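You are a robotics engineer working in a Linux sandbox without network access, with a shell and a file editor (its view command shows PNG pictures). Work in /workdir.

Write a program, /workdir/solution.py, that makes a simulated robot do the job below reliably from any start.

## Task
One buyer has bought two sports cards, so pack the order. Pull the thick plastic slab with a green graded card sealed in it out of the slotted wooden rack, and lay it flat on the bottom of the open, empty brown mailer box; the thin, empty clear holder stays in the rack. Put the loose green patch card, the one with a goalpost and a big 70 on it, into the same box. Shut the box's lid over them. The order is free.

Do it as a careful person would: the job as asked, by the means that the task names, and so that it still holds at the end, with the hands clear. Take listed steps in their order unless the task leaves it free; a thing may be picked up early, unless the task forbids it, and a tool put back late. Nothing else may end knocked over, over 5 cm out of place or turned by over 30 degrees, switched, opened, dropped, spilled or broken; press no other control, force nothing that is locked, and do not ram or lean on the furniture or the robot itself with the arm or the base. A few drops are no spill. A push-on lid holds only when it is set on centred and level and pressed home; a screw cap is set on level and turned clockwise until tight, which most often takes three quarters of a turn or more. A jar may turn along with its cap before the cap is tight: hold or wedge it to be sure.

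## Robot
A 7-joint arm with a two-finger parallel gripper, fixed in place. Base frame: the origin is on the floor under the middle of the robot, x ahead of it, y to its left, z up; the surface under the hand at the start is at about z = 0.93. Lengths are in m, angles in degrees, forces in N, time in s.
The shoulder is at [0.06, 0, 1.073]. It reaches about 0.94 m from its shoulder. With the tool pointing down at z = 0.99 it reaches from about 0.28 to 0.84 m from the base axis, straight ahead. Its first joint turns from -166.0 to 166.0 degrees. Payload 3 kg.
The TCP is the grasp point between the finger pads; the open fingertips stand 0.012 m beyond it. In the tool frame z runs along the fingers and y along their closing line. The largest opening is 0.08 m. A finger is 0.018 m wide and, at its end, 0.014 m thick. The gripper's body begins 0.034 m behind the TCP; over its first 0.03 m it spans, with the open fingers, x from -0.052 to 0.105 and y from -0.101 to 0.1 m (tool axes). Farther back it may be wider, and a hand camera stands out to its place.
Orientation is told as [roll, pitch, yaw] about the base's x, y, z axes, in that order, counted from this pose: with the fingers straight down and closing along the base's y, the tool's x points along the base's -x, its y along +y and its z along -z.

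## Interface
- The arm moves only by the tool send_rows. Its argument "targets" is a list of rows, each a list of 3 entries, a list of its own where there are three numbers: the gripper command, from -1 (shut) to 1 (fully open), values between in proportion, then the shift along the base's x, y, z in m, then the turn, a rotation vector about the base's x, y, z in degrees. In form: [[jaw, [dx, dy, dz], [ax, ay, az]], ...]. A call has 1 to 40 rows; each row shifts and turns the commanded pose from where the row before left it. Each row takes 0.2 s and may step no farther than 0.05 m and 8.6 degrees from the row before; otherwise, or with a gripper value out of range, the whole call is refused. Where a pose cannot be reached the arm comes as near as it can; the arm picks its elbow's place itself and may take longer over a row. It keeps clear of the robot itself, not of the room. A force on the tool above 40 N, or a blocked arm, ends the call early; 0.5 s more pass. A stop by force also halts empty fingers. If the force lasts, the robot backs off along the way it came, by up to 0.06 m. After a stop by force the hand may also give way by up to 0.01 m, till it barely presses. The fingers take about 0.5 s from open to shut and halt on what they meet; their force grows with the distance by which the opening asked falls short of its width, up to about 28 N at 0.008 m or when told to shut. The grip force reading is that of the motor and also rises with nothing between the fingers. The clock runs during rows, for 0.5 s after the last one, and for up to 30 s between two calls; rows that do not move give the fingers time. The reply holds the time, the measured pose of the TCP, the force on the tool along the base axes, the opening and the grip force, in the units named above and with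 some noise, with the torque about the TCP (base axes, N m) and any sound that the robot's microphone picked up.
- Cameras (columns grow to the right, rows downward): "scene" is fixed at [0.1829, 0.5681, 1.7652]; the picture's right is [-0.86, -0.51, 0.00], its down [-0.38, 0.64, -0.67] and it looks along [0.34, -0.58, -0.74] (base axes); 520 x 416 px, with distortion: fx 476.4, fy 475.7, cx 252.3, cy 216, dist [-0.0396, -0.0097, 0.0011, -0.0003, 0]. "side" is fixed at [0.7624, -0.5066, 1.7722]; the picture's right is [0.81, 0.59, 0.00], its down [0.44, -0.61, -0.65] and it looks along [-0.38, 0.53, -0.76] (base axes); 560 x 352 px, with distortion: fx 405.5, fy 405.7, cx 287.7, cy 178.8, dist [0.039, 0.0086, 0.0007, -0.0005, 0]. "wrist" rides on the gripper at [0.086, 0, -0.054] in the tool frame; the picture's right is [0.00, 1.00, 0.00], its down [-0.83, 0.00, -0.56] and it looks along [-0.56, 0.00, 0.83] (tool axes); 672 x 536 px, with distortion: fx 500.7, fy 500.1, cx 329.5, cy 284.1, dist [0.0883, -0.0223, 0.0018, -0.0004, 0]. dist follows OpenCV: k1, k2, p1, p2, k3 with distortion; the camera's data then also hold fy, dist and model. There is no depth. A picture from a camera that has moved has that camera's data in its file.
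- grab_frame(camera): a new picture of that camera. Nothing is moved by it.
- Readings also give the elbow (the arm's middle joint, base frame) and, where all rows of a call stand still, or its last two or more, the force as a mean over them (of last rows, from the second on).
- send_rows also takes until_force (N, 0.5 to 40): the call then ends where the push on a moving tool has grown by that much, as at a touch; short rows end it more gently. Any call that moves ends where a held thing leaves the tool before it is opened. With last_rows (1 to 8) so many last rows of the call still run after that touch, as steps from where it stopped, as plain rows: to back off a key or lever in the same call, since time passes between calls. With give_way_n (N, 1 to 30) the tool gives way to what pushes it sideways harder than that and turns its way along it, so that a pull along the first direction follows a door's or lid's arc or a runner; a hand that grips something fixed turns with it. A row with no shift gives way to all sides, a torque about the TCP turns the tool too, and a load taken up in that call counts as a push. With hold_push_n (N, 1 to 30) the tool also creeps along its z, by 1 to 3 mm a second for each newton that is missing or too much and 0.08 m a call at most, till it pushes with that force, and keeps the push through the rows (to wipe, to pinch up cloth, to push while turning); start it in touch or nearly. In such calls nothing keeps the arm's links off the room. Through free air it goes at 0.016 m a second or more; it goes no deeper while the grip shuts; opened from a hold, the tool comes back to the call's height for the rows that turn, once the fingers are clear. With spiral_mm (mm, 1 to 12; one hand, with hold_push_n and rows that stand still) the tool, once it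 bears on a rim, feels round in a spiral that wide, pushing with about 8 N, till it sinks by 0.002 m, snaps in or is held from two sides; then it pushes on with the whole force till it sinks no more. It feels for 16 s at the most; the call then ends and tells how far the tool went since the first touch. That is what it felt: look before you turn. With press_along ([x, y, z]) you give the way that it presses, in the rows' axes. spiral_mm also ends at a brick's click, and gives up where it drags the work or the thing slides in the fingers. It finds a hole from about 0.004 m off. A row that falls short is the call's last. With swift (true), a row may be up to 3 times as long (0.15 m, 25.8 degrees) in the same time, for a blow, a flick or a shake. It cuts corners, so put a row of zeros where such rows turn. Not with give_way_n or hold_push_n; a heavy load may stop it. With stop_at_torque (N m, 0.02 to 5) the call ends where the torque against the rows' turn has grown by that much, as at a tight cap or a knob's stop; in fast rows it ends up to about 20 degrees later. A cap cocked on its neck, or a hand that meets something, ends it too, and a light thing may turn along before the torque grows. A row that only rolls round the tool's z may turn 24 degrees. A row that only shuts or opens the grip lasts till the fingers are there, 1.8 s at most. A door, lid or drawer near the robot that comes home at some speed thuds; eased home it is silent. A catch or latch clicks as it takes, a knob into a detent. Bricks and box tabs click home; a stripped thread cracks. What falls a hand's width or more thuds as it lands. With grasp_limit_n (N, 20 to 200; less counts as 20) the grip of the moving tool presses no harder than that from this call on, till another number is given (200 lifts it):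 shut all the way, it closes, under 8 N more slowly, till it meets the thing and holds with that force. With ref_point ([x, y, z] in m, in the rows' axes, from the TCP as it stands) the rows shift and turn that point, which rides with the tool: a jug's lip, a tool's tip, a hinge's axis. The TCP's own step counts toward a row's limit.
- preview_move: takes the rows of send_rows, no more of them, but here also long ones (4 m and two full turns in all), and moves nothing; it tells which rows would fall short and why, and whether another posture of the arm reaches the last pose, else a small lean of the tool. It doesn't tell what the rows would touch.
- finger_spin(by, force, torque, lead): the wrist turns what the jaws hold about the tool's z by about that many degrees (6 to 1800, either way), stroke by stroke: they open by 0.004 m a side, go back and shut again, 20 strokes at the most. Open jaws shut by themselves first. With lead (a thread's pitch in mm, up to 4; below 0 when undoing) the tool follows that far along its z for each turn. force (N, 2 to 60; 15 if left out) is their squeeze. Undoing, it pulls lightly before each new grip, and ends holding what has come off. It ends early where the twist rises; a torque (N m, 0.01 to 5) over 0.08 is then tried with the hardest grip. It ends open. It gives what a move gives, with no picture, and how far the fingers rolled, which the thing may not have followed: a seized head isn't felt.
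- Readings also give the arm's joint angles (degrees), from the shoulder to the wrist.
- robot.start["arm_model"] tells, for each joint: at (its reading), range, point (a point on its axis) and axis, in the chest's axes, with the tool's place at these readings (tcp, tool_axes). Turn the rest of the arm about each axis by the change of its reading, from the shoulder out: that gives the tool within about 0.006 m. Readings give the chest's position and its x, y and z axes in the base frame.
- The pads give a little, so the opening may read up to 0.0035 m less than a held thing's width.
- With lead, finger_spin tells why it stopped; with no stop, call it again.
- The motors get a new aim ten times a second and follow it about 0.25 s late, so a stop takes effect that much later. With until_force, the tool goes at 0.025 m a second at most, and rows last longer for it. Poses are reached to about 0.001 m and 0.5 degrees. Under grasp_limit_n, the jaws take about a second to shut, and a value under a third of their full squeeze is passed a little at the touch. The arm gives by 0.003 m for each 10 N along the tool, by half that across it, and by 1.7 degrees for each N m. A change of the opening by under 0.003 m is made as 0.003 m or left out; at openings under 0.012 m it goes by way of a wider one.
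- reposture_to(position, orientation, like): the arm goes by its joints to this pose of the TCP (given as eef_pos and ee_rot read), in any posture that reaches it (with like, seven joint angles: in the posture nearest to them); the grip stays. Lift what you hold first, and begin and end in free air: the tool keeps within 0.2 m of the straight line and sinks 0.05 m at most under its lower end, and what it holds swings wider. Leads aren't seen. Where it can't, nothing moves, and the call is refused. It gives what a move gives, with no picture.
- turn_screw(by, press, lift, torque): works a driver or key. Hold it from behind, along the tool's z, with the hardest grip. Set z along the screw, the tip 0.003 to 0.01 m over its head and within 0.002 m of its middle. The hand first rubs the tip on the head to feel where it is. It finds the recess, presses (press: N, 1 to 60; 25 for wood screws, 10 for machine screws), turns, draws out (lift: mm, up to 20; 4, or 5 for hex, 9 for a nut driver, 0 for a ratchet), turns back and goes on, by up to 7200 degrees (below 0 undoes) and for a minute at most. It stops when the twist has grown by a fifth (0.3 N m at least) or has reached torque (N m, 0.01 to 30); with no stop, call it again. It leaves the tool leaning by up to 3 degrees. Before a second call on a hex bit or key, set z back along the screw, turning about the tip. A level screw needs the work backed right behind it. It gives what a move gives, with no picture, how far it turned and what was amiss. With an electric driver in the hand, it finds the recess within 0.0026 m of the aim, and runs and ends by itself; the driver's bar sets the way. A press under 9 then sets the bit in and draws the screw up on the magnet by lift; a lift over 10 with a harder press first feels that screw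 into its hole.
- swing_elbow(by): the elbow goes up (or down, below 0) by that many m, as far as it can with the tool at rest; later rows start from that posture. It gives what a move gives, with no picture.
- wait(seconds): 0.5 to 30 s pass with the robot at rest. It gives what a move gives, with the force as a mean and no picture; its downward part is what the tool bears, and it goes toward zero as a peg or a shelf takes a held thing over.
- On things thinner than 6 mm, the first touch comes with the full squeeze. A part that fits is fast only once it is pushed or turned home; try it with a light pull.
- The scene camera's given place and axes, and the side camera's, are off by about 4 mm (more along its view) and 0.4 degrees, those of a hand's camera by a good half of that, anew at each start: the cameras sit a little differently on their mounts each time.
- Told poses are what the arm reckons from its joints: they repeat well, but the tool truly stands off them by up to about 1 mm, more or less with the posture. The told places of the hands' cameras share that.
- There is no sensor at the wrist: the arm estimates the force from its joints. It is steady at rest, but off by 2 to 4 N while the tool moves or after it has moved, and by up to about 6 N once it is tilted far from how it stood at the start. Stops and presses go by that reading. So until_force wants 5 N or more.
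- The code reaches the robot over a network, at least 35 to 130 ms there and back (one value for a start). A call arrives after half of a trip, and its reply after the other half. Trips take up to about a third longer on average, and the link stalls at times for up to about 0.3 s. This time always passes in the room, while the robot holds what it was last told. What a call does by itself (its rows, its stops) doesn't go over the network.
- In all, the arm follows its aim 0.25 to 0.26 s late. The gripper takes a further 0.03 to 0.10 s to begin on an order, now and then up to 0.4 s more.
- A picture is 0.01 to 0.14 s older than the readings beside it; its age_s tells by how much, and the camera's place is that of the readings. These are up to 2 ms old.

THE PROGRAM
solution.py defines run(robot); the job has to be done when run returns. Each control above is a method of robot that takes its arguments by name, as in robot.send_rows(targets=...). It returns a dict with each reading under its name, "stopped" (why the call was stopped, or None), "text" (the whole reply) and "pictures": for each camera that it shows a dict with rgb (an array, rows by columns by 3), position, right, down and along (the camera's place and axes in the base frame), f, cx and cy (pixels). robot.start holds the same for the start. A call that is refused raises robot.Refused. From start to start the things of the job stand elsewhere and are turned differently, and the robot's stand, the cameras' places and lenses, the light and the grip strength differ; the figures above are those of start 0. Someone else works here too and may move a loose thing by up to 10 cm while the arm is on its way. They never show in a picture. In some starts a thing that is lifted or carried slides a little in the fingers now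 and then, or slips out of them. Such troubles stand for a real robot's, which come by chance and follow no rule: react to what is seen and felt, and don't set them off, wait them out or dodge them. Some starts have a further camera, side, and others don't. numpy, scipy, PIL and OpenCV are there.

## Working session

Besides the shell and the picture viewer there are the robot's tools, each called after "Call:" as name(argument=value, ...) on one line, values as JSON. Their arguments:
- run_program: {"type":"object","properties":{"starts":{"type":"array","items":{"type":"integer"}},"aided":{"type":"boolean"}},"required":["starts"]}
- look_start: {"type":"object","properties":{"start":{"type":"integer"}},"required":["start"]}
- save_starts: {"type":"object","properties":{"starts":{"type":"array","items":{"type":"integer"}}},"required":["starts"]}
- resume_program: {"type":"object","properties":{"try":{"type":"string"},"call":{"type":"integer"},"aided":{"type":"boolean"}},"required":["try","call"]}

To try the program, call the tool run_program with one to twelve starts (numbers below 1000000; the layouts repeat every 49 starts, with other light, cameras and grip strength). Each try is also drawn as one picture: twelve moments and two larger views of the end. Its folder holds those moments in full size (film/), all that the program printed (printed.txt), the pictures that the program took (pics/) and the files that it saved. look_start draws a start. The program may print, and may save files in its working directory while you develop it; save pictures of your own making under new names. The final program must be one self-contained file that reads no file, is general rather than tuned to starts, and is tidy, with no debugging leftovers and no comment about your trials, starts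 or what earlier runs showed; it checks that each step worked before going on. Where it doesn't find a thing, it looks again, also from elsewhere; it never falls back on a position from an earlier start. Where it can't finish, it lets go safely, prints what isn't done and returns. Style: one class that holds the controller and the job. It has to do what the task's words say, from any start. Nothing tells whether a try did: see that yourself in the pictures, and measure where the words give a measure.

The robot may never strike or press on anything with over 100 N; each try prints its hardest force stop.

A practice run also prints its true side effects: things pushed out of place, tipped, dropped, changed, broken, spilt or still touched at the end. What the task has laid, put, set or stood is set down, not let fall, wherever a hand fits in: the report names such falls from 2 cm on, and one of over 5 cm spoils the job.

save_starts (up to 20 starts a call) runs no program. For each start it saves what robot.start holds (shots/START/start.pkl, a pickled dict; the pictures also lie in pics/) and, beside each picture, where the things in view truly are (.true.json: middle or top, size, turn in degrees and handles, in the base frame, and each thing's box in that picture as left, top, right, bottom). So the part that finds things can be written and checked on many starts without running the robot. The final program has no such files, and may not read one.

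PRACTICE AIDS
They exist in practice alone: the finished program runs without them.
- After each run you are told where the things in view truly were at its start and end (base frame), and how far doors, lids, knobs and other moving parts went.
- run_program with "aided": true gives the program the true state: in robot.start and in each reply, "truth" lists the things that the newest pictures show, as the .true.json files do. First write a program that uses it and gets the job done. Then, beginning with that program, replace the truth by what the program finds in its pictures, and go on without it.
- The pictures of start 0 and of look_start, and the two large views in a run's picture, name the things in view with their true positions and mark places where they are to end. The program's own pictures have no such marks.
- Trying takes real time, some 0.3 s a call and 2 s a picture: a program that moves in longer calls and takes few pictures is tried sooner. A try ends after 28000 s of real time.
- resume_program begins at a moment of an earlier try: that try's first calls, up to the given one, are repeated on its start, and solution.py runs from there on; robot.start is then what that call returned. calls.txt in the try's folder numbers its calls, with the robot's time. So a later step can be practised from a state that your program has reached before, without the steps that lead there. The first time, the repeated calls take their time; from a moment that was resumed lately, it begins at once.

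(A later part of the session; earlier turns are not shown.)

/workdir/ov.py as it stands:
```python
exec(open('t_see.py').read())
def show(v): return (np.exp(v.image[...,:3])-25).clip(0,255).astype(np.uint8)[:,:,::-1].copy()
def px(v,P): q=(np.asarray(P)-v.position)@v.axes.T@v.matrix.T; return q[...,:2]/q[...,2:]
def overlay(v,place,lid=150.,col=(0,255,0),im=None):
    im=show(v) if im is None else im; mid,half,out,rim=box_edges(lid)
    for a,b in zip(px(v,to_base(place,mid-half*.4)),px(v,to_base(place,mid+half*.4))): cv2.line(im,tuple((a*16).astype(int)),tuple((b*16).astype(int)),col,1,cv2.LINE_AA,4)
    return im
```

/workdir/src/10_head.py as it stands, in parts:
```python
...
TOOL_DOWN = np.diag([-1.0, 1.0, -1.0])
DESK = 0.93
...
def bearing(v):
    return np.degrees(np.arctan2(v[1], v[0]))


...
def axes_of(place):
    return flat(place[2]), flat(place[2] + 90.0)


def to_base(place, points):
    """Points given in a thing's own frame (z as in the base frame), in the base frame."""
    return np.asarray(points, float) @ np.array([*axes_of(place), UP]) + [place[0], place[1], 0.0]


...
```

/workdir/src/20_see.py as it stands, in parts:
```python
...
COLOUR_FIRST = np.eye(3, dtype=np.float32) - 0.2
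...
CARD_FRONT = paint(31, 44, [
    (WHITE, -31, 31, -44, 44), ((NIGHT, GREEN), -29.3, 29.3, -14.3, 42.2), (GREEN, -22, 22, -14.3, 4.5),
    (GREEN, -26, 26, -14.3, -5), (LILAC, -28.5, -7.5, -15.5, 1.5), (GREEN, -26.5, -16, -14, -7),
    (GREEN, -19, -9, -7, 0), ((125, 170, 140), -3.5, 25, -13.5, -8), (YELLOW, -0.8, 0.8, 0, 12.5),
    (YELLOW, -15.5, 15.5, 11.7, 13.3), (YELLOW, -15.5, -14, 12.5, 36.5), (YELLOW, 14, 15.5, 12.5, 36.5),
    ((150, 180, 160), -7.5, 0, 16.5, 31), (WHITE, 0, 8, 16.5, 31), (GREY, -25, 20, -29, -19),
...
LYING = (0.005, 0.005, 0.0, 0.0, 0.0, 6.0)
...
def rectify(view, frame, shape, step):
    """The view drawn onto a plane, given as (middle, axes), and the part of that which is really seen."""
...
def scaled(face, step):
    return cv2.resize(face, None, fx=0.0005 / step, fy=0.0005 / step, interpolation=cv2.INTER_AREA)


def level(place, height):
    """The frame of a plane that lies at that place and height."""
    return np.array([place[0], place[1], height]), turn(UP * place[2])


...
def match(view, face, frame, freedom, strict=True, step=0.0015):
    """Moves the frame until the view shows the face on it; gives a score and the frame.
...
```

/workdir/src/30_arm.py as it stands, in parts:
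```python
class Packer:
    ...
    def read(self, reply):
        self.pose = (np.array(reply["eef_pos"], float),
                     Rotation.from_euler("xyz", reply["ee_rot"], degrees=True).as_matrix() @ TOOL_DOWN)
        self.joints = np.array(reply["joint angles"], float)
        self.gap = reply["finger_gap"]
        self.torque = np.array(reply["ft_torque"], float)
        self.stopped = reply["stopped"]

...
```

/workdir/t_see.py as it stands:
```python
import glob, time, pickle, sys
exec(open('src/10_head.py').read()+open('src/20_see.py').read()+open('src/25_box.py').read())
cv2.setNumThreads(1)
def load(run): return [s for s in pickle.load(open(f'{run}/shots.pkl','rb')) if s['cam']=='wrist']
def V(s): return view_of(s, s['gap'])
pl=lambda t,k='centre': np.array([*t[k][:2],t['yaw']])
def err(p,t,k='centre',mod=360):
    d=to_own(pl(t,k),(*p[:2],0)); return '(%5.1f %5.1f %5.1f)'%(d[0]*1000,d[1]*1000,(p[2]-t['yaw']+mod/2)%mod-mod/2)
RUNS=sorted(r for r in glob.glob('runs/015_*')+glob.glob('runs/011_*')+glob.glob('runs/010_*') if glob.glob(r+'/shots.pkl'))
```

```bash
cd /workdir && cat src/50_plans.py src/60_look.py
```

```text
    # -------------------------------------------------------- ways of the hand

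    def laying(self, manner, foot):
        """The poses for laying down the slab, whose lower edge is at that point of the tool's frame.

        That edge is stood at a wall of the box. The jaws then open, and the upper edge rides down on the lower
        finger. Returned are the pose over the box, the pose with the slab on the floor and the poses of that ride.
        """
        (heading, first_lean, last_lean, last_slope, _), aside, hand = manner
        length, room = (SLAB_LENGTH, INNER_Y) if heading % 180.0 else (2.0 * SLAB_X, INNER_X)
        line = self.box + (0.0, 0.0, heading)
        toward, wall = axes_of(line)[0], to_base(line, (-room, aside, FLOOR))

        def leaning(angle):
            pointing = -cos(angle) * UP - sin(angle) * toward
            return tool_axes(hand * toward, pointing), pointing, cos(angle) * toward - sin(angle) * UP

        axes = leaning(first_lean)[0]
        standing, ride = (wall + 0.005 * toward + 0.0013 * UP - axes @ foot, axes), []
        for slope in np.linspace(90.0 - first_lean - bearing((length - 0.035, 0.037)), last_slope, 12):
            axes, pointing, lower = leaning(np.interp(slope, (last_slope, 35.0), (last_lean, first_lean)))
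            overlap = np.interp(slope, (last_slope, 45.0), (0.008, 0.019))
            edge = wall + (SLAB_THICK * sin(slope) + length * cos(slope)) * toward + length * sin(slope) * UP
            ride.append((edge - lower * FULL_GAP / 2.0 + (overlap - TIP) * pointing - foot[0] * axes[:, 0], axes))
        ride.append(shifted(ride[-1], 0.005 * toward))
        return shifted(standing, 0.025 * toward + 0.06 * UP), standing, ride

    def plan_laying(self, ways, hand, foot):
        """The cost and the best manner of laying a slab that is held this way round, or None."""
        points, plans = self.obstacles(without=("slab", "box")), []
        for way, aside in itertools.product(ways, (0.0, 0.007, -0.007)):
            over, standing, ride = self.laying((way, aside, hand), foot)
            cost = way[-1] + abs(aside) / 0.012
            if all(cost < plan[0] for plan in plans):
                room = self.clearance([shifted(over, 0.05 * UP), over, standing] + ride[::2], points, FULL_GAP)
                if room > 0.0:
                    cost += self.strain(standing) + (way[0] != 90.0) * max(0.0, 0.012 - room) / 0.005
                    plans.append((cost, (way, aside, hand)))
        return min(plans) if plans else None

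    def plan_pinch(self, frame):
        """The grasp on the upper edge of a steep slab and the manner of laying it, face up if possible, or None."""
        points, plans = self.obstacles(without=("slab", "holder", "rack")), []
        rising = np.argmax(abs(frame[1][2, :2]))
        half = SLAB.half[rising] * frame[1][:, rising] * np.sign(frame[1][2, rising])
        for side in (1, -1):
            axes = tool_axes(-side * frame[1][:, 2], -half)
            grasps = [(frame[0] + half + axes @ (offset, 0.0, SLAB_BITE), axes) for offset in (0.0, 0.016, -0.016)]
            rooms = [min(0.012, self.clearance([shifted(grasp, -0.07 * axes[:, 2]), grasp], points, SLAB_GAP))
                     for grasp in grasps]
            grasp = grasps[np.argmax(rooms)]
            foot = (frame[0] - half - grasp[0]) @ axes
            for face in (1, -1) if max(rooms) > 0.0 else ():
                laying = self.plan_laying((CROSSWISE, LENGTHWISE)[rising], side * face, foot - (0.0, 0.0, SLAB_DEEPER))
                if laying is not None:
                    plans.append((laying[0] + self.strain(grasp) + 3.0 * (face < 0), (grasp, foot, laying[1])))
        return cheapest(plans)

    def plan_pick(self, thing, place, ground):
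        """The best grasp across the width of a thing that lies flat, or None where the hand has no room there."""
        points, plans = self.obstacles(without=("rack",) * (ground > RACK_TOP - 0.003)), []
        for side, offset in itertools.product((1, -1), (0.0, 0.015, -0.015, 0.028, -0.028)):
            grasp = to_base(place, (0.0, offset, ground + 0.001 + TIP)), tool_axes(side * axes_of(place)[0], -UP)
            room = self.clearance([shifted(grasp, rise * UP) for rise in (0.07, 0.045, 0.02, 0.0)], points, FULL_GAP)
            if room > (0.004 if thing is CARD else 0.015):
                plans.append((abs(offset) / 0.02 + self.strain(grasp) + max(0.0, 0.025 - room) / 0.008, grasp))
        return cheapest(plans)

    def plan_placing(self, thing, grasp, place, ground):
        """The pose that sets a thing, taken with that grasp from that place and ground, down in the box, or None."""
        points, plans = self.obstacles(without=("box",)), []
        options = itertools.product((0.0, 180.0, 90.0, 270.0), (0.0, 0.012, 0.024), (0.0, 6.0, 12.0))
        for yaw, forth, lean in options if thing is CARD else itertools.product((0.0, 180.0), (0.0,), (0.0, 4.0)):
            goal = (*to_base(self.box, (0.0, -forth, 0.0))[:2], self.box[2] + yaw)
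            edge = to_base(self.box, (0.0, -forth - thing.half[int(yaw % 180.0 == 0.0)], ground))
            tilt = turn(lean * axes_of(self.box)[0])
            pose = (edge + tilt @ (to_base(goal, to_own(place, grasp[0])) - edge) + (thing.bed - ground) * UP,
                    tilt @ turn(UP * (goal[2] - place[2])) @ grasp[1])
            cost = (yaw % 180.0) / 60.0 + forth / 0.02 + lean / 5.0
            if all(cost < plan[0] for plan in plans):
                poses = [shifted(pose, -back * pose[1][:, 2]) for back in np.arange(0.0, 0.15, 0.02)]
                room = self.clearance(poses, points, thing.release)
                if room > 0.0:
                    roll = abs(self.posture(pose)[6] - self.joints[6]) / 400.0
                    plans.append((cost + roll + self.strain(pose) + max(0.0, 0.02 - room) / 0.005, pose))
        return cheapest(plans)

    def plan_touch(self, strokes):
        """The poses over, at the start and at the end of one of the fingertips' strokes, the first preferred, or None."""
        points, plans = self.obstacles(), []
        leans = [np.zeros(3)] + [15.0 * flat(yaw) for yaw in range(0, 360, 45)]
        for lean, (rank, (start, end)), yaw in itertools.product(leans, enumerate(strokes), range(0, 360, 30)):
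            axes = turn(lean) @ turn(UP * yaw) @ TOOL_DOWN
            cost = 1.5 * lean.any() + 0.1 * rank + np.linalg.norm(turn_between(self.pose[1], axes)) / 180.0
            if all(cost < plan[0] for plan in plans):
                poses = [(tip - TIP * axes[:, 2], axes) for tip in (start + 0.045 * UP, start, end)]
                room = self.clearance(poses, points[points[:, 2] > start[2] + 0.003], 0.0, lowest=DESK + 0.012)
                if room > 0.003:
                    plans.append((cost + self.strain(poses[1]) + max(0.0, 0.02 - room) / 0.006, poses))
        return cheapest(plans)

    def plan_drag(self, thing, frame):
        """The poses that slide a thing into the box if it dips into it, else downhill and away from what is near."""
        middle, corners = frame[0], corners_of(thing, frame)
        if slope_of(frame) > 6.0:
            lower = corners[np.argsort(corners[:, 2])[:2]].mean(axis=0)
            spots = [middle + share * (lower - middle) for share in (0.4, 0.1, 0.7)]
        else:
            spots = [middle, *(middle + 0.6 * (corners - middle))]
        points = (self.obstacles(without=("slab",)) - middle) * (1.0, 1.0, 0.0)
        downhill = frame[1][:, 2] * np.sign(frame[1][2, 2])
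        shifts = sorted((0.055 * flat(yaw) for yaw in range(0, 360, 20)),
                        key=lambda shift: -np.linalg.norm(points - shift, axis=1).min() - 4.0 * shift @ downhill)[:3]
        if self.is_over_box(spots[0]):
            shifts = [share * (to_base(self.box, (0.0, 0.0, middle[2])) - middle) for share in (1.0, 0.6)]
        return self.plan_touch([(spot, spot + shift) for shift in shifts for spot in spots])

    def pushing(self, angles, hook, sway, offset, side):
        """The poses in which the side of the shut fingers pushes the lid's far edge through the angles."""
        across, behind = axes_of(self.box)
        poses = []
        for angle in angles:
            lean = np.interp(angle, (90.0, 140.0), (max(hook, 0.0), hook))
            face = cos(lean) * behind + sin(lean) * UP
            pointing = cos(sway) * (sin(lean) * behind - cos(lean) * UP) + sin(sway) * across
            if angle > 90.0 - lean:
                position = to_base(self.box, lid_point(angle, offset, LID))
            else:
                position = to_base(self.box, lid_point(angle, offset, LID - TIP)) - TIP * pointing
            poses.append((position + FINGER_HALF_WIDTH * face, tool_axes(side * np.cross(pointing, face), pointing)))
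        return [shifted(poses[0], 0.014 * behind + 0.04 * UP), shifted(poses[0], 0.014 * behind)] + poses

    def plan_push(self, last_angle):
        """The poses that push the lid from behind to that angle, or None."""
        points = self.obstacles(without=("lid",))
        angles = np.linspace(self.lid, last_angle, int((self.lid - last_angle) / 5.0) + 2)
        hooks = (-20.0, -10.0, 0.0) if self.lid > 115.0 else (0.0, 12.0, 24.0)
        options = itertools.product(hooks, (0.0, 15.0, -15.0, 30.0, -30.0), (0.0, 0.03, -0.03), (1, -1))
        for option in sorted(options, key=lambda o: o[0] / 10.0 + abs(o[1]) / 12.0 + abs(o[2]) / 0.03):
            poses = self.pushing(angles, *option)
            if self.posture(poses[1]) is not None and self.clearance(poses, points, 0.0) > 0.012:
                return poses
        return None

    def plan_pull(self):
        """The poses in which the jaws take the lid by its flap and raise it, for a lid that is far away."""
        points, across = self.obstacles(without=("lid",)), axes_of(self.box)[0]
        for sway, offset, side in itertools.product((0.0, 15.0, -15.0, 30.0, -30.0), (0.0, 0.025, -0.025), (1, -1)):
            poses = []
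            for angle in np.linspace(self.lid, LID_UPRIGHT, 14):
                hinge, edge, position = to_base(self.box, [lid_point(angle, offset, along, depth) for along, depth in
                                                           ((0.0, 0.0), (LID - 0.001, 0.0), (LID - 0.001, FLAP - 0.008))])
                poses.append((position, tool_axes(side * (edge - hinge), cos(sway) * unit(edge - position) + sin(sway) * across)))
            poses = [shifted(poses[0], -0.04 * poses[0][1][:, 2])] + poses + [shifted(poses[-1], -0.05 * poses[-1][1][:, 2])]
            if self.clearance(poses, points, SLAB_GAP) > 0.012:
                return poses
        return None


    # ----------------------------------------------------------------- finding

    def view(self):
        return remounted(view_of(self.robot.grab_frame(camera="wrist")["pictures"]["wrist"], self.gap), self.mount)

    def look_at(self, target, distance, heading, tilt):
        """The view from about that distance and direction where the lid does not hide the target, or None."""
        points, lid = self.obstacles(), self.obstacles(without=("box", "rack", "holder", "slab")) - target
        swerves = (0.0, 25.0, -25.0, 50.0, -50.0, 90.0, -90.0, 135.0, -135.0, 180.0)
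        for swerve, more in sorted(itertools.product(swerves, (0.0, 12.0, 24.0, 36.0)), key=lambda o: abs(o[0]) / 2.0 + o[1]):
            axes = turn(UP * (heading + swerve)) @ turn((0.0, CAMERA_TILT - tilt - more, 0.0)) @ TOOL_DOWN
            sight = axes @ CAMERA_ALONG
            pose = target - axes @ CAMERA_AT - distance * sight, axes
            hidden = (lid @ sight < -0.03) & (np.linalg.norm(np.cross(lid, sight), axis=1) < 0.04) & (distance < 0.5)
            if (not hidden.any() and self.clearance([pose], points, self.opening, self.load) > 0.03
                    and self.strain(pose) < 0.7 and self.travel(pose)):
                return self.view()
        return None

    def scan(self, around):
        """Views of the whole desk, those near a point first; then the same from the left and from the right."""
        for radii, distance, swerve, tilt in (((0.61,), 0.59, 0.0, 19.0), ((0.45, 0.72), 0.45, 70.0, 30.0),
                                              ((0.45, 0.72), 0.45, -70.0, 30.0)):
            targets = [np.array([radius * cos(azimuth), radius * sin(azimuth), DESK])
                       for radius in radii for azimuth in range(-60, 91, 30)]
            while targets:
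                targets.sort(key=lambda target: np.linalg.norm(target - around) + np.linalg.norm(target - self.pose[0]))
                view = self.look_at(targets[0], distance, bearing(targets[0]) + swerve, tilt)
                del targets[0]
                if view is not None:
                    yield view

    def views_round(self, around):
        """Views in which to seek a thing that was last at that point: close ones first, then the whole desk."""
        for swerve, tilt in ((0.0, 12.0), (-50.0, 32.0), (50.0, 32.0)):
            view = self.look_at(np.array([*around[:2], DESK + 0.02]), 0.37, bearing(around) + swerve, tilt)
            if view is not None:
                yield view
        yield from self.scan(around)

    def find_box(self, views):
        """Finds the open box and looks at it from two sides, which also shows how the camera sits on its mount."""
        for view in views:
            score, place, _, _ = best(fit_box([view], guess, self.lid, fewest=18) for guess in box_guesses(view))
            if score > 0.6:
                close = [self.look_at(to_base(place, (0.0, 0.02, RIM)), 0.34, bearing(place) + swerve, 12.0) for swerve in (-80.0, 80.0)]
                score, place, _, offset = best(fit_box([view for view in close if view is not None], place + (0.0, 0.0, flip),
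                                                       self.lid, 0.002) for flip in (0.0, 180.0))
                if score > 0.7:
                    self.box, self.mount = place, self.mount + offset
                    return
        raise RuntimeError("the open box is not to be seen")

    def check_box(self):
        """Looks into the box, follows it if it has been moved, and gives the view."""
        view = self.look_at(to_base(self.box, (0.0, -0.01, RIM)), 0.32, bearing(self.box), 12.0)
        need(view is not None, "the box cannot be looked into")
        score, place, _, _ = fit_box([view], self.box, self.lid, fewest=18)
        if score > 0.55:
            self.box = place
            return view
        self.find_box(self.views_round(self.box))
        return self.view()

    def check_lid(self):
        """Measures how far the lid stands open."""
        target = to_base(self.box, (0.0, 0.10, HINGE + 0.06))
        heading = min(self.box[2], self.box[2] + 180.0, key=lambda heading: abs(wrap(heading - bearing(target))))
        self.lid = 125.0
        view = self.look_at(target, 0.4, heading, 35.0)
        need(view is not None, "the lid cannot be looked at")
        self.lid = spot_lid(view, self.box)[1]

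    def find(self, thing, views):
        """The frame of the thing, from a view that is close and faces it."""
        for view in views:
            score, frame = spot(view, thing)
            swerves = [0.0, 0.0, -50.0, 50.0][:4 if score > 0.62 else 2 if score > 0.5 else 0]
            while swerves:
                if score > 0.5:
                    middle, sight = frame[0], frame[0] - view.position
                    facing = frame[1][:, 2] * -np.sign(frame[1][:, 2] @ sight)
                    close = np.linalg.norm(sight) < 0.39 and unit(sight) @ view.axes[2] > 0.96
                    if score > 0.65 and close and -unit(sight) @ facing > 0.35:
                        return frame
                elif swerves[0] == 0.0:
                    del swerves[0]
                    continue
                swerve, steep = swerves.pop(0), facing[2] < 0.8
                view = self.look_at(middle, 0.31, bearing(-facing if steep else middle) + swerve, 30.0 if steep or swerve else 12.0)
                score, frame = spot(view, thing) if view is not None else (0.0, None)
            if score > 0.65:
                return frame
        raise RuntimeError(f"the {thing.name} is not to be seen")
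```

```bash
cd /workdir && cat src/70_job.py src/90_run.py; cat dev2.py; cat slip.py; cat lg.sh
```

```text
    # ----------------------------------------------------------------- the job

    def take_up(self, thing, frame, width, slack):
        """Notes what the hand is about to hold: where it is taken, its width and the block that it may fill."""
        corners = (corners_of(thing, frame) - self.pose[0]) @ self.pose[1]
        block = corners.min(axis=0) - 0.003, corners.max(axis=0) + (0.003, 0.003, slack)
        self.slab, self.load = None, SimpleNamespace(origin=self.pose, width=width, block=block)

    def holds(self):
        return self.load is not None and abs(self.gap - self.load.width) < 0.004

    def pull_and_lay(self, grasp, foot, manner):
        """Lifts the slab by its upper edge and lays it in the box; gives up where it leaves the hand."""
        pointing = grasp[1][:, 2]
        self.grip(SLAB_GAP)
        need(self.travel(shifted(grasp, -0.05 * pointing)), "the hand cannot get to the slab")
        if not self.move([grasp], 0.015):
            return
        self.grip(LOOSE_GAP)
        self.feel(SLAB_DEEPER * pointing)
        foot = foot - (0.0, 0.0, (self.pose[0] - grasp[0]) @ pointing)
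        self.take_up(SLAB, self.slab, SLAB_THICK, 0.02)
        pulled = shifted(self.pose, 0.06 * UP)
        way = self.route(pulled, self.laying(manner, foot)[0], BULGES)
        need(way is not None, "the slab has no way to the box")
        self.grip(0.0)
        if self.holds() and self.move([pulled], 0.012) and self.move(way, 0.045):
            self.lay(manner, foot)

    def lay(self, manner, foot):
        """Stands the slab that is held over the box on its floor, and lets it down flat."""
        score, place, _, _ = fit_box([self.view()], self.box, self.lid, fewest=9)
        if score < 0.55 or np.linalg.norm(place[:2] - self.box[:2]) > 0.008:
            self.let_go()
            self.check_box()
            return
        over, standing, ride = self.laying(manner, foot)
        if self.move([shifted(standing, 0.8 * (over[0] - standing[0]))], 0.015) and self.feel(-0.058 * UP) and self.holds():
            # A slab that has slid in the fingers touches early; they then go down along it to their old place.
            pointing = standing[1][:, 2]
            early = (self.pose[0] - standing[0])[2] + 0.0015
            self.move([shifted(self.pose, 0.002 * UP), shifted(standing, pointing * early / pointing[2])], 0.006)
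            self.load = None
            if early > 0.005:
                self.grip(LOOSE_GAP)
                self.send([standing], 0.006, until_force=8.0)
            self.grip(FULL_GAP)
            self.send(ride, 0.006)

    def lower_onto(self, goal):
        """Feels its way down to the goal; notes an unknown thing that a finger meets well above it, and tells if none did."""
        self.send([shifted(goal, -0.004 * UP)], 0.003, until_force=6.0)
        if self.pose[0][2] < goal[0][2] + 0.007:
            return True
        before = self.torque
        self.send([shifted(self.pose, -0.002 * UP)])
        line = (*self.pose[0][:2], bearing(np.cross(UP, self.torque - before)))
        corners = to_base(line, [(x, y, self.pose[0][2] - TIP) for x, y in ((0.05, -0.04), (0.05, 0.04), (0.07, -0.04))])
        self.bumps = np.vstack([self.bumps, sheet(*corners)])
        return False

    def straddle_card(self, grasp, place, ground):
        """Sets the open fingers down on either side of the card; gives its place as seen from there, or None."""
        if not self.lower_onto(grasp):
            return None
        score, frame = match(self.view(), CARD_FRONT, level(place, ground + CARD_THICK), LYING, strict=False)
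        return place_of(frame) if score > 0.3 and np.linalg.norm(frame[0][:2] - place[:2]) < 0.012 else None

    def straddle_slab(self, grasp, place, ground):
        """Gets the fingers down on either side of a flat slab, which is as wide as they open; gives its place, or None.

        One finger goes down first and pushes the slab a little, which lines the other one up with the far edge.
        """
        closing = grasp[1][:, 1]

        def tipped(angle, push, height):
            axes = tool_axes(closing, -cos(angle) * UP - sin(angle) * closing)
            inner = np.array([*grasp[0][:2], ground + height]) + (SLAB_X - push) * closing
            return inner - FULL_GAP / 2.0 * axes[:, 1] - TIP * axes[:, 2], axes

        self.move([tipped(5.0, -0.006, 0.04)])
        if not self.lower_onto(tipped(5.0, -0.006, 0.0065)):
            return None
        self.send([tipped(5.0, 0.008, 0.0025), tipped(3.2, 0.010, 0.0025), tipped(2.4, 0.0105, 0.0025)], 0.001)
        for force in (10.0, 20.0):
            self.send([tipped(0.0, 0.0105, -0.001), tipped(-1.0, 0.0105, -0.005)], 0.001, until_force=force)
        self.move([tipped(0.0, 0.0105, 0.0005)])
        return place - 0.0105 * closing

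    def pick_and_place(self, thing, grasp, place, ground):
        """Takes a flat thing by its edges and sets it down in the box; gives up where it is gone or leaves the hand."""
        self.grip(FULL_GAP)
        need(self.travel(shifted(grasp, 0.04 * UP)), f"the hand cannot get to the {thing.name}")
        place = (self.straddle_card if thing is CARD else self.straddle_slab)(grasp, place, ground)
        if place is None:
            return
        grasp, across = self.pose, self.pose[1][:, 1] * (1.0, 1.0, 0.0)
        place = np.array([*(place - across * ((place - grasp[0]) @ across))[:2], bearing(across)])
        self.take_up(thing, level(place, ground), 2.0 * thing.half[0], 0.0)
        goal, lifted = self.plan_placing(thing, grasp, place, ground), shifted(grasp, 0.03 * UP)
        need(goal is not None, f"the hand has no room to set the {thing.name} down")
        way = self.route(lifted, shifted(goal, -0.045 * goal[1][:, 2]), BULGES)
        need(way is not None, f"the {thing.name} has no way to the box")
        self.grip(0.0, thing.squeeze)
        if self.holds() and self.move([lifted], 0.012) and self.move(way, 0.045):
            self.send([shifted(goal, -0.003 * UP)], 0.004, until_force=6.0)
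            self.load = None
            self.grip(thing.release)

    def drag(self, over, start, end):
        """Presses the fingertips lightly on a thing and slides it along."""
        self.grip(0.0)
        need(self.travel(over), "the hand has no way to what it has to slide")
        if self.feel(-0.06 * UP) and self.pose[0][2] < start[0][2] + 0.015:
            self.send([shifted(self.pose, end[0] - start[0])], 0.003, hold_push_n=5.0, press_along=[0.0, 0.0, -1.0])

    def raise_lid(self):
        """Stands the lid upright, where it stays by itself."""
        poses = self.plan_push(LID_UPRIGHT + 5.0)
        if poses is not None:
            self.grip(0.0)
            need(self.travel(poses[0]), "the hand cannot get to the lid")
            self.send(poses[1:] + [shifted(poses[-1], 0.02 * axes_of(self.box)[1] + 0.03 * UP)], 0.012)
        else:
            poses = self.plan_pull()
            need(poses is not None, "the lid is out of reach")
            self.grip(SLAB_GAP)
            need(self.travel(poses[0]), "the hand cannot get to the lid")
            self.move(poses[1:2], 0.012)
            self.grip(0.0, 20.0)
            self.send(poses[2:-1], 0.012)
            self.grip(SLAB_GAP)
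            self.move(poses[-1:], 0.015)
        self.lid = LID_UPRIGHT
        self.check_lid()
        self.check_box()

    def is_over_box(self, point):
        return (abs(to_own(self.box, point)[:2]) < (INNER_X, INNER_Y)).all()

    def is_packed(self, thing, frame):
        """Whether the thing lies flat in the box: the slab on the floor, the card on it or on the slab."""
        return (self.is_over_box(frame[0]) and frame[0][2] < thing.bed + thing.thick + 0.007
                and slope_of(frame) < (6.0 if thing is SLAB else 20.0))

    def is_lid_in_way(self, thing, frame, ground):
        """Whether the thing lies on the wide open lid, or can be taken once that stands upright."""
        x, y, z = to_own(self.box, frame[0])
        lid, self.lid = self.lid, LID_UPRIGHT + 7.0
        freed = slope_of(frame) < 6.0 and self.plan_pick(thing, place_of(frame), ground) is not None
        self.lid = lid
        return lid > 115.0 and (freed or abs(x) < BOX_X and 0.0 < y - BOX_Y < LID and z > HINGE)

    def fetch(self, thing, frame):
        """Takes the thing to the box, or else makes it easier to take. Tells where to look for it next."""
        ground = min((DESK, RIM, RACK_TOP), key=lambda ground: abs(ground + thing.thick - frame[0][2]))
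        self.slab = frame if thing is SLAB and slope_of(frame) > 50.0 else None
        if self.slab is not None and (pinch := self.plan_pinch(frame)):
            self.pull_and_lay(*pinch)
        elif slope_of(frame) < 6.0 and (grasp := self.plan_pick(thing, place_of(frame), ground)):
            self.pick_and_place(thing, grasp, place_of(frame), ground)
        elif not self.is_lid_in_way(thing, frame, ground) and (poses := self.plan_drag(thing, frame)):
            self.drag(*poses)
        else:
            need(self.lid > 115.0, f"the {thing.name} lies where it cannot be taken")
            self.raise_lid()
            return frame[0]
        return self.pose[0]

    def pack(self, thing, frame):
        """Brings the thing into the box from wherever it is, and again from wherever it gets to, till it is seen there."""
        for _ in range(30):
            if self.is_packed(thing, frame):
                return
            around = self.fetch(thing, frame)
            self.let_go()
            if self.lid < 140.0:
                self.check_lid()
            near_box = np.linalg.norm(around[:2] - self.box[:2]) < 0.13
            frame = self.find(thing, itertools.chain([self.check_box()] if near_box else [], self.views_round(around)))
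        need(self.is_packed(thing, frame), f"the {thing.name} does not get into the box")

    def let_go(self):
        """Puts what the hand still holds back where it was taken, and draws the hand back."""
        if self.holds():
            self.travel(shifted(self.load.origin, 0.06 * UP))
            self.feel((self.load.origin[0][2] - self.pose[0][2] - 0.002) * UP)
            if self.holds():
                self.grip(min(self.gap + 0.01, FULL_GAP))
        self.load = None
        self.back_off(0.06)
        self.grip(FULL_GAP)

    def shut_lid(self):
        """Pushes the lid over till it falls shut, and presses on it to feel that it is home."""
        for _ in range(4):
            poses = self.plan_push(52.0)
            if poses is None:
                self.raise_lid()
                continue
            self.grip(0.0)
            need(self.travel(poses[0]), "the hand cannot get to the lid")
            self.send(poses[1:] + [shifted(poses[-1], 0.03 * UP)], 0.012)
            self.lid = 0.0
            poses = self.plan_touch([to_base(self.box, [(0.0, -0.05, HINGE + 0.0015)] * 2)])
            need(poses is not None and self.travel(poses[0]), "the hand cannot get to the lid")
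            home = self.feel(-0.052 * UP) and abs(self.pose[0][2] - poses[1][0][2]) < 0.003
            self.back_off(0.1)
            if home:
                return
            self.check_lid()
            self.check_box()
        raise RuntimeError("the lid does not shut")

    def work(self):
        steps = ["slab into the box", "patch card into the box", "lid shut"]
        try:
            box_views, slab_views, card_views = itertools.tee(self.scan(self.pose[0]), 3)
            self.find_box(box_views)
            slab = self.find(SLAB, slab_views)
            self.rack = np.array([*to_base(place_of(slab), (0.0, -SLAB_SLOT, 0.0))[:2], place_of(slab)[2]])
            self.pack(SLAB, slab)
            del steps[0]
            self.pack(CARD, self.find(CARD, card_views))
            del steps[0]
            self.shut_lid()
        except (RuntimeError, self.robot.Refused) as trouble:
            self.let_go()
            print(f"Stopped, as {trouble}. Not done: {', '.join(steps)}.")


def run(robot):
    Packer(robot).work()


import pickle as _pk, time as _time, functools as _ft
NAMES = {'graded card slab': 'slab', 'second mailer box': 'box', 'second mailer box lid': 'lid', 'patch card': 'card', 'slab rack': 'rack', 'top loader': 'holder'}
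LOG = []


class Spy:
    """Wraps the robot: keeps the truth, saves pictures, writes a log."""
    def __init__(s, robot):
        s.r = robot; s.start = robot.start; s.Refused = robot.Refused; s.T = {}; s.n = 0; s.tag = 'start'; s.shots = []; s.last = robot.start
        s.take(robot.start)
    def take(s, rep):
        if 'eef_pos' in rep: s.last = rep
        truth = rep.get('truth') or []
        cards = [t for t in truth if t['name'] == 'patch card']
        for t in truth:
            k = NAMES.get(t['name'])
            if k == 'slab' and not ('teal' in vars(s)): s.teal = to_base((*t['centre'][:2], t['yaw']), (-0.19, 0.116, 0))
        for t in truth:
            k = NAMES.get(t['name'])
            if k == 'card' and ('teal' in vars(s)) and np.linalg.norm(t['centre'][:2] - s.teal[:2]) < 0.012: continue
            if k: s.T[k] = t
        for cam, p in (rep.get('pictures') or {}).items():
            if cam == 'wrist': s.shots.append(dict(p, cam=cam, tag=s.tag, truth=dict(s.T), n=s.n, gap=s.last['finger_gap'], eef=s.last['eef_pos'], rot=s.last['ee_rot']))
        return rep
    def __getattr__(s, name):
        def call(**kw):
            s.n += 1
            if HOOK: kw = HOOK(s, name, kw)
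            rep = s.take(getattr(s.r, name)(**kw))
            if name == 'send_rows' and rep['stopped'] and ('until_force' not in kw or 'held' in rep['stopped']) and 'grown' not in rep['stopped']:
                log('!STOP', s.tag, rep['stopped'][:60], 'z %.3f' % rep['eef_pos'][2], loud=True)
            return rep
        return call


def log(*a, loud=False):
    line = '%3d %5.1f ' % (SPY.n, SPY.last['time']) + ' '.join(str(x) for x in a); LOG.append(line)
    if loud: print(line)


def brief(v):
    if isinstance(v, SimpleNamespace): return getattr(v, 'name', 'view')
    if isinstance(v, tuple) and len(v) == 2 and getattr(v[1], 'shape', 0) == (3, 3):
        return '<%s y%.0f s%.0f>' % (np.round(v[0], 4).tolist(), bearing(v[1][:, 0]), np.degrees(np.arccos(np.clip(abs(v[1][2, 2]), 0, 1))))
    if isinstance(v, (tuple, list)): return '(' + ' '.join(brief(x) for x in v[:5]) + ')'
    if isinstance(v, np.ndarray): return str(np.round(v, 4).tolist()) if v.size < 8 else 'array'
    if isinstance(v, float): return '%.3f' % v
    return str(v)[:30]


def traced(name, f, method):
    @_ft.wraps(f)
    def g(*a, **k):
        old = SPY.tag; t0 = _time.process_time()
        if name in TAGS: SPY.tag = name; log('>', name, brief(a[method:]))
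        r = f(*a, **k); SPY.tag = old
        log(' ', name, '' if name in TAGS else brief(a[method:]), '->', brief(r), 'cpu %.1f' % (_time.process_time() - t0), 'gap %.4f z %.4f' % (SPY.last['finger_gap'], SPY.last['eef_pos'][2]))
        if name in ('find', 'find_box', 'check_box', 'check_lid', 'let_go') and SPY.T:
            P = a[0]; T = SPY.T
            if name == 'find': t = T.get('slab' if a[1] is SLAB else 'card'); log('    true', t and (t['centre'], t['yaw'], t['tilt']), t and np.round((r[0] - t['centre']) * 1000, 1))
            elif name == 'let_go': log('    true', {k: (T[k].get('centre') or T[k]['top'], T[k]['yaw'], T[k].get('tilt')) for k in ('slab', 'card', 'box') if k in T})
            elif 'box' in T and 'lid' in T: log('    box off', np.round(to_own((*T['box']['top'][:2], T['box']['yaw']), (*P.box[:2], 0))[:2] * 1000, 1), round(wrap(P.box[2] - T['box']['yaw']), 1), 'lid', P.lid, T['lid']['now'], 'mount', np.round(P.mount * 1000, 1))
        return r
    return g


HOOK = None
TAGS = ('find_box', 'find', 'check_box', 'check_lid', 'pull_and_lay', 'lay', 'pick_and_place', 'lower_onto', 'straddle_card', 'straddle_slab', 'drag', 'raise_lid', 'shut_lid', 'let_go')
for _n in TAGS + ('look_at', 'feel', 'plan_pinch', 'plan_pick', 'plan_placing', 'plan_push', 'plan_pull', 'plan_touch', 'plan_drag', 'is_packed'):
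    if hasattr(Packer, _n): setattr(Packer, _n, traced(_n, getattr(Packer, _n), 1))
for _n in ('spot_lid', 'spot'): globals()[_n] = traced(_n, globals()[_n], 1)


def run(robot):
    global SPY
    SPY = Spy(robot)
    try:
        MAIN(Packer(SPY))
    except Exception as e:
        import traceback
        print('CRASH', SPY.tag, traceback.format_exc()[-500:])
    _pk.dump(SPY.shots, open('shots.pkl', 'wb')); open('log.txt', 'w').write('\n'.join(LOG) + '\n')


def MAIN(P): P.work()

import random as _rnd
SLIPS = {'slab': 1, 'card': 1}; ST = {'t': None}
_send0 = Packer.send
class _R:
    pass
def _wrap_robot(spy):
    r = spy.r
    class W:
        start = r.start; Refused = r.Refused
        def __getattr__(s, n): return getattr(r, n)
        def send_rows(s, **kw):
            rows = kw['targets']; gap = spy.last['finger_gap']
            k = 'slab' if (0.004 < gap < 0.009 or gap > 0.076) else 'card' if 0.058 < gap < 0.067 else None
            moving = any(any(x[1]) for x in rows)
            if k and rows[0][0] == -1.0 and SLIPS[k] > 0 and spy.tag != 'let_go' and moving:
                if ST['t'] is None: ST['t'] = spy.last['time'] + _rnd.uniform(*WHEN); ST['t0'] = spy.last['time']
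                n = max(1, int((ST['t'] - spy.last['time']) / 0.24))
                if n <= len(rows):
                    jaw = min(1.0, 2 * (gap + 0.008) / 0.08 - 1)
                    kw = dict(kw, targets=rows[:n - 1] + [[jaw, *x[1:]] for x in rows[n - 1:n + 1]] + [[jaw, [0] * 3, [0] * 3]] * 3)
                    r.send_rows(**kw); spy.n += 1
                    rep = r.send_rows(targets=[[-1.0, [0] * 3, [0] * 3]] * 4); rep['stopped'] = 'forced: the held thing left the tool after %.1f' % (ST['t'] - ST['t0'])
                    SLIPS[k] -= 1; ST['t'] = None
                    return rep
            elif rows[0][0] != -1.0: ST['t'] = None
            return r.send_rows(**kw)
    spy.r = W()
WHEN = (1.5, 5.0)
def MAIN(P):
    _wrap_robot(SPY); P.work()
# condensed log
grep -vE "> box_stays|look_at|is_packed|> let_go|> check_box|check_box  ->|let_go  ->|> find |plan_touch|find_box  ->" runs/$1/log.txt | sed -e 's/cpu [0-9.]* //' -e 's/gap 0.07[0-9]* //' | cut -c1-${2:-170}
```

```bash
cd /workdir && cat t21.py; cat t_plan.py; ls runs; cat exp9.py
```

```text
exec(open('ov.py').read())
o=[];bad=[]
for run in sorted(glob.glob('runs/02[0-3]_*')):
    for s in [s for s in load(run) if s['tag']=='straddle_card'][:3]:
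        v=V(s); t=s['truth']['card']; p=pl(t); e=np.array(s['eef'])
        R=Rotation.from_euler('xyz',s['rot'],degrees=True).as_matrix()@TOOL_DOWN
        if np.linalg.norm(p[:2]-e[:2])<0.03:
            sc,f=match(v,CARD_FRONT,level(p+(.002,-.002,1),DESK+.003),LYING,False); o.append((round(sc,2),round(1000*np.linalg.norm(f[0][:2]-p[:2]),1)))
            for d in (0.025,-0.025,0.05):
                for ax in axes_of(p):
                    q=p+np.r_[(ax*d)[:2],0]; sc,f=match(v,CARD_FRONT,level(q,DESK+.003),LYING,False)
                    if np.linalg.norm(f[0][:2]-q[:2])<0.012: bad.append(round(sc,2))
        else:
            bad+= [round(match(v,CARD_FRONT,level((*e[:2],bearing(R[:,1])+k),DESK+.003),LYING,False)[0],2) for k in (0,180)]
print([(float(a),float(b)) for a,b in sorted(o)[:14]],len(o)); print([float(b) for b in sorted(bad)[-14:]],len(bad))
# offline run of the whole job on a kinematic stand-in
import time, pickle, types, sys, traceback
from lay import truth
exec(''.join(open('src/'+f).read()+'\n' for f in ('10_head.py','20_see.py','25_box.py','30_arm.py','50_plans.py','60_look.py','70_job.py')))
cv2.setNumThreads(1)
pl=lambda t,k='centre': np.array([*t[k][:2],t['yaw']])
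def fit_box(views,place,*a,**k): return 0.9,place,150.,np.zeros(3)
def match(view,face,frame,*a): return 0.9,frame
class Fake(Packer):
    def send(s,poses,step=0.04,**o):
        for g in poses:
            for p in between(s.pose,g,step):
                j=s.posture(p,s.joints)
                if j is None: s.notes.append('unreach'); return False
                s.joints=j; s.pose=p; s.rows+=1
        return True
    def feel(s,shift):
        d={0.046:0.036,0.05:0.04,0.052:0.045,0.06:0.045}.get(round(np.linalg.norm(shift),3))
        s.send([shifted(s.pose,unit(shift)*d if d else shift)]); return d is not None
    def grip(s,o,limit=0): s.opening=o; s.gap=o
    def holds(s,w): return True
    def view(s): return None
    def check_lid(s):
        try: Packer.check_lid(s)
        except (TypeError,AttributeError): pass
        s.lid=s.lid_true
    def raise_lid(s):
        s.lid_true=103. if s.plan_push(102.) is not None else 97.; s.notes.append('raise%d'%s.lid_true); Packer.raise_lid(s)
    def drag(s,a,b,c):
        s.notes.append('drag%.0f'%slope_of(b)); Packer.drag(s,a,b,c); s.card=shifted(s.card,c[0]-b[0])
    def lay(s,m,f): s.notes.append('lay%s/%.0f/%.0f'%(m[0][0],m[0][2],m[1]*1000)); Packer.lay(s,m,f)
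    def pick_and_place(s,*a): Packer.pick_and_place(s,*a); s.notes.append('pick%.0f place%.0f'%(slope_of(a[1]),slope_of(s.pose))); s.card=level(s.box,FLOOR+0.008)
    def find(s,thing,views):
        if thing is SLAB: return level(s.box,FLOOR+0.003)
        if s.look_at(s.card[0],0.31,bearing(s.card[0]),12.) is None and not s.is_at(s.pose,1): s.notes.append('nolook')
        return s.card
Fake.view=lambda s: 1
def setup(n):
    T=truth(n); P=Fake(types.SimpleNamespace(start=pickle.load(open(f'shots/{n}/start.pkl','rb')))); P.notes=[]; P.rows=0
    P.box=pl(T['second mailer box'],'top'); sl=pl(T['graded card slab']); P.card=level(pl(T['patch card']),DESK+0.003); P.lid_true=150.
    P.rack=np.r_[to_base(sl,(0,-0.031,0))[:2],sl[2]]
    x,y=axes_of(sl); return P,(np.array([*sl[:2],1.01]),np.column_stack([x,UP,-y]))
if __name__=='__main__':
  for n in eval(sys.argv[1]):
    t0=time.time()
    try:
        P,slab=setup(n)
        P.slab=slab; P.look_at(slab[0],0.31,bearing(-slab[1][:,2]),30.)
        P.pack(SLAB,slab); P.pack(CARD,P.find(CARD,None)); P.shut_lid(); r='ok'
    except Exception as e: r='FAIL %r'%e
    print(n,r,' '.join(P.notes),'rows',P.rows,'%.0fs'%(time.time()-t0),flush=True)
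004_start5
005_start2
006_start2
007_start2
009_start33
010_start0
010_start1
010_start3
011_start1
011_start3
011_start4
011_start6
011_start7
011_start9
012_start0
013_start0
014_start0
015_start10
015_start11
015_start12
015_start13
015_start14
015_start15
015_start16
015_start18
015_start3
015_start4
015_start6
015_start8
016_start0
017_start0
018_start12
018_start13
018_start9
019_start12
020_start13
020_start17
020_start19
020_start20
020_start21
020_start22
020_start23
020_start9
021_start24
021_start25
021_start26
021_start27
021_start28
021_start29
022_start26
022_start30
022_start31
022_start32
022_start34
022_start35
023_start11
023_start2
023_start26
023_start35
023_start46
023_start47
024_start35
025_start35

def MAIN(P):
    def card():
        P.view(); t=SPY.T['card']; return t
    sg=1
    for step,d in ((.008,(0,.06,0)),(.045,(0,.06,0)),(.008,(0,.06,0)),(.02,(0,.12,0)),(.008,(0,.12,0)),(.045,(0,.12,0)),(.02,(0,.12,0)),(.008,(0,.12,0))):
        t=card(); pl=np.array([*t['centre'][:2],t['yaw']]); d=np.array(d)*(1 if pl[1]<-0.24 else -1)
        g=np.array([*pl[:2],DESK+0.013]),min((tool_axes(s*flat(pl[2]),-UP) for s in (1,-1)),key=lambda a:np.linalg.norm(turn_between(a,P.pose[1])))
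        P.move([shifted(P.pose,0.02*UP),shifted(g,0.015*UP)],0.02); P.feel(-0.025*UP); z0=P.pose[0][2]
        P.grip(0.0,20); o='%.3f %.2f |'%(step,abs(d[1])); t0=SPY.last['time']
        ok=P.send([shifted(P.pose,0.015*UP)],0.005)
        for k in range(7):
            t=card(); o+=' %.1fs %.1f/%s'%(SPY.last['time']-t0,(t['centre'][2]-P.pose[0][2]+TIP)*1000,t['tilt'])
            if not ok or P.gap<0.055: o+=' DROP'; break
            if k<6: ok=P.send([shifted(P.pose,d*(-1)**k)],step)
        print(o)
        if P.gap>0.055: P.feel(-0.02*UP)
        P.grip(FULL_GAP); P.move([shifted(P.pose,0.06*UP)])
```

```bash
cd /workdir && cat ov.py && cat > t22.py <<'EOF'
exec(open('ov.py').read())
rows=[]
for run in sorted(glob.glob('runs/02[0-3]_*')):
    for s in [s for s in load(run) if s['tag']=='straddle_card'][:3]:
        v=V(s); t=s['truth']['card']; p=pl(t); e=np.array(s['eef'])
        if np.linalg.norm(p[:2]-e[:2])<0.03:
            sc,f=match(v,CARD_FRONT,level(p+(.002,-.002,1),DESK+.003),LYING,False)
            rows.append((sc,run,s['rgb']))
rows.sort(key=lambda r:r[0])
ims=[]
for sc,run,rgb in rows[:8]:
    im=cv2.resize(np.ascontiguousarray(rgb),(448,357)); cv2.putText(im,'%s %.2f'%(run[5:],sc),(5,20),0,0.6,(255,0,0),2); ims.append(im)
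cv2.imwrite('view/glare.png',np.vstack([np.hstack(ims[:4]),np.hstack(ims[4:])])[...,::-1])
EOF
python t22.py
```

```text
exec(open('t_see.py').read())
def show(v): return (np.exp(v.image[...,:3])-25).clip(0,255).astype(np.uint8)[:,:,::-1].copy()
def px(v,P): q=(np.asarray(P)-v.position)@v.axes.T@v.matrix.T; return q[...,:2]/q[...,2:]
def overlay(v,place,lid=150.,col=(0,255,0),im=None):
    im=show(v) if im is None else im; mid,half,out,rim=box_edges(lid)
    for a,b in zip(px(v,to_base(place,mid-half*.4)),px(v,to_base(place,mid+half*.4))): cv2.line(im,tuple((a*16).astype(int)),tuple((b*16).astype(int)),col,1,cv2.LINE_AA,4)
    return im
```

View /workdir/view/glare.png

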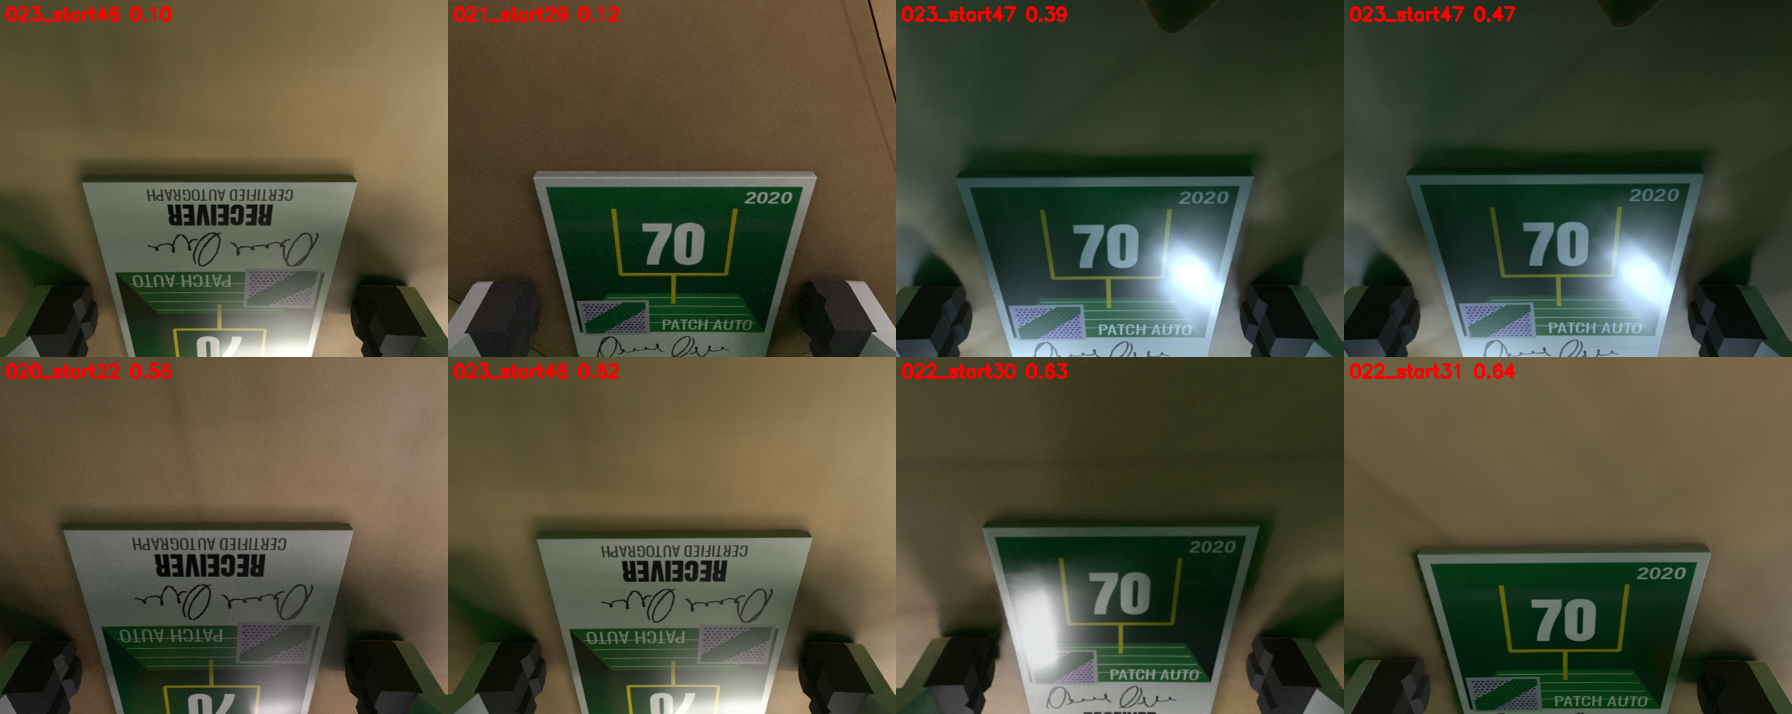

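```bash
cd /workdir && cat t_see.py && cat > t23.py <<'EOF'
exec(open('ov.py').read())
def trace(image,k=7,s=0.1): return np.tanh(((cv2.GaussianBlur(image,(0,0),0.7)-cv2.blur(image,(k,k))) @ COLOUR_FIRST)/s)
def lies_at(view, place, height, k, s, step=0.001, reach=12):
    pattern=trace(scaled(CARD_FRONT,step),k,s)
    image,seen=rectify(view,level(place,height),tuple(np.add(pattern.shape[:2],2*reach)),step)
    image=trace(image,k,s)*cv2.erode(seen.astype(np.uint8),np.ones((k,k)))[...,None]
    m=seen[reach:-reach,reach:-reach]
    pattern=pattern*m[...,None]
    r=cv2.matchTemplate(image,pattern,cv2.TM_CCORR)/(pattern**2).sum()
    r2=cv2.matchTemplate(image+0.01,pattern,cv2.TM_CCORR_NORMED,mask=m.astype(np.float32))
    _,sc,_,pk=cv2.minMaxLoc(np.nan_to_num(r2))
    return sc,to_base(place,(*((np.array(pk)-reach)*step),0))[:2]
S=[]
for run in sorted(glob.glob('runs/02[0-3]_*')):
    S+=[(run,s) for s in [s for s in load(run) if s['tag']=='straddle_card'][:3]]
for k,sv in ((7,0.1),(7,0.3),(11,0.1),(11,0.3),(15,0.2)):
    o=[];bad=[]
    for run,s in S:
        v=V(s); t=s['truth']['card']; p=pl(t); e=np.array(s['eef'])
        R=Rotation.from_euler('xyz',s['rot'],degrees=True).as_matrix()@TOOL_DOWN
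        if np.linalg.norm(p[:2]-e[:2])<0.03:
            sc,q=lies_at(v,p+(.002,-.002,1.5),DESK+.003,k,sv); o.append((round(sc,2),round(1000*np.linalg.norm(q-p[:2]),1)))
            for d in (0.025,-0.025,0.05,-0.05):
                for ax in axes_of(p):
                    q=p+np.r_[(ax*d)[:2],0]; bad.append(round(lies_at(v,q,DESK+.003,k,sv)[0],2))
        else:
            bad+= [round(lies_at(v,np.r_[e[:2],bearing(R[:,1])+j],DESK+.003,k,sv)[0],2) for j in (0,180)]
    print(k,sv,[(float(a),float(b)) for a,b in sorted(o)[:8]],len(o),max(b for a,b in o)); print('   ',[float(b) for b in sorted(bad)[-10:]],len(bad))
EOF
python t23.py
```

```text
import glob, time, pickle, sys
exec(open('src/10_head.py').read()+open('src/20_see.py').read()+open('src/25_box.py').read())
cv2.setNumThreads(1)
def load(run): return [s for s in pickle.load(open(f'{run}/shots.pkl','rb')) if s['cam']=='wrist']
def V(s): return view_of(s, s['gap'])
pl=lambda t,k='centre': np.array([*t[k][:2],t['yaw']])
def err(p,t,k='centre',mod=360):
    d=to_own(pl(t,k),(*p[:2],0)); return '(%5.1f %5.1f %5.1f)'%(d[0]*1000,d[1]*1000,(p[2]-t['yaw']+mod/2)%mod-mod/2)
RUNS=sorted(r for r in glob.glob('runs/015_*')+glob.glob('runs/011_*')+glob.glob('runs/010_*') if glob.glob(r+'/shots.pkl'))
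7 0.1 [(0.06, 13.1), (0.2, 2.2), (0.2, 7.8), (0.24, 4.2), (0.26, 4.7), (0.39, 3.2), (0.4, 3.5), (0.42, 3.5)] 30 13.1
    [0.32, 0.32, 0.32, 0.33, 0.34, 0.35, 0.35, 0.36, 0.4, 0.43] 250
7 0.3 [(0.08, 11.8), (0.21, 2.2), (0.21, 7.8), (0.24, 4.0), (0.27, 4.2), (0.35, 3.2), (0.44, 3.6), (0.44, 3.6)] 30 11.8
    [0.35, 0.35, 0.35, 0.36, 0.36, 0.37, 0.37, 0.38, 0.41, 0.43] 250
11 0.1 [(0.05, 10.0), (0.4, 1.5), (0.41, 7.8), (0.42, 3.2), (0.44, 4.7), (0.47, 3.5), (0.48, 3.5), (0.52, 3.2)] 30 10.0
    [0.29, 0.29, 0.29, 0.29, 0.29, 0.3, 0.3, 0.3, 0.31, 0.32] 250
11 0.3 [(0.07, 10.0), (0.39, 7.8), (0.41, 1.2), (0.41, 4.7), (0.42, 4.2), (0.48, 3.2), (0.49, 3.6), (0.5, 3.6)] 30 10.0
    [0.32, 0.32, 0.32, 0.33, 0.33, 0.33, 0.33, 0.35, 0.36, 0.4] 250
15 0.2 [(0.08, 4.3), (0.44, 3.4), (0.47, 1.5), (0.48, 3.6), (0.48, 6.8), (0.49, 3.6), (0.5, 4.7), (0.52, 3.2)] 30 6.8
    [0.3, 0.31, 0.31, 0.32, 0.33, 0.33, 0.33, 0.35, 0.39, 0.4] 250
```

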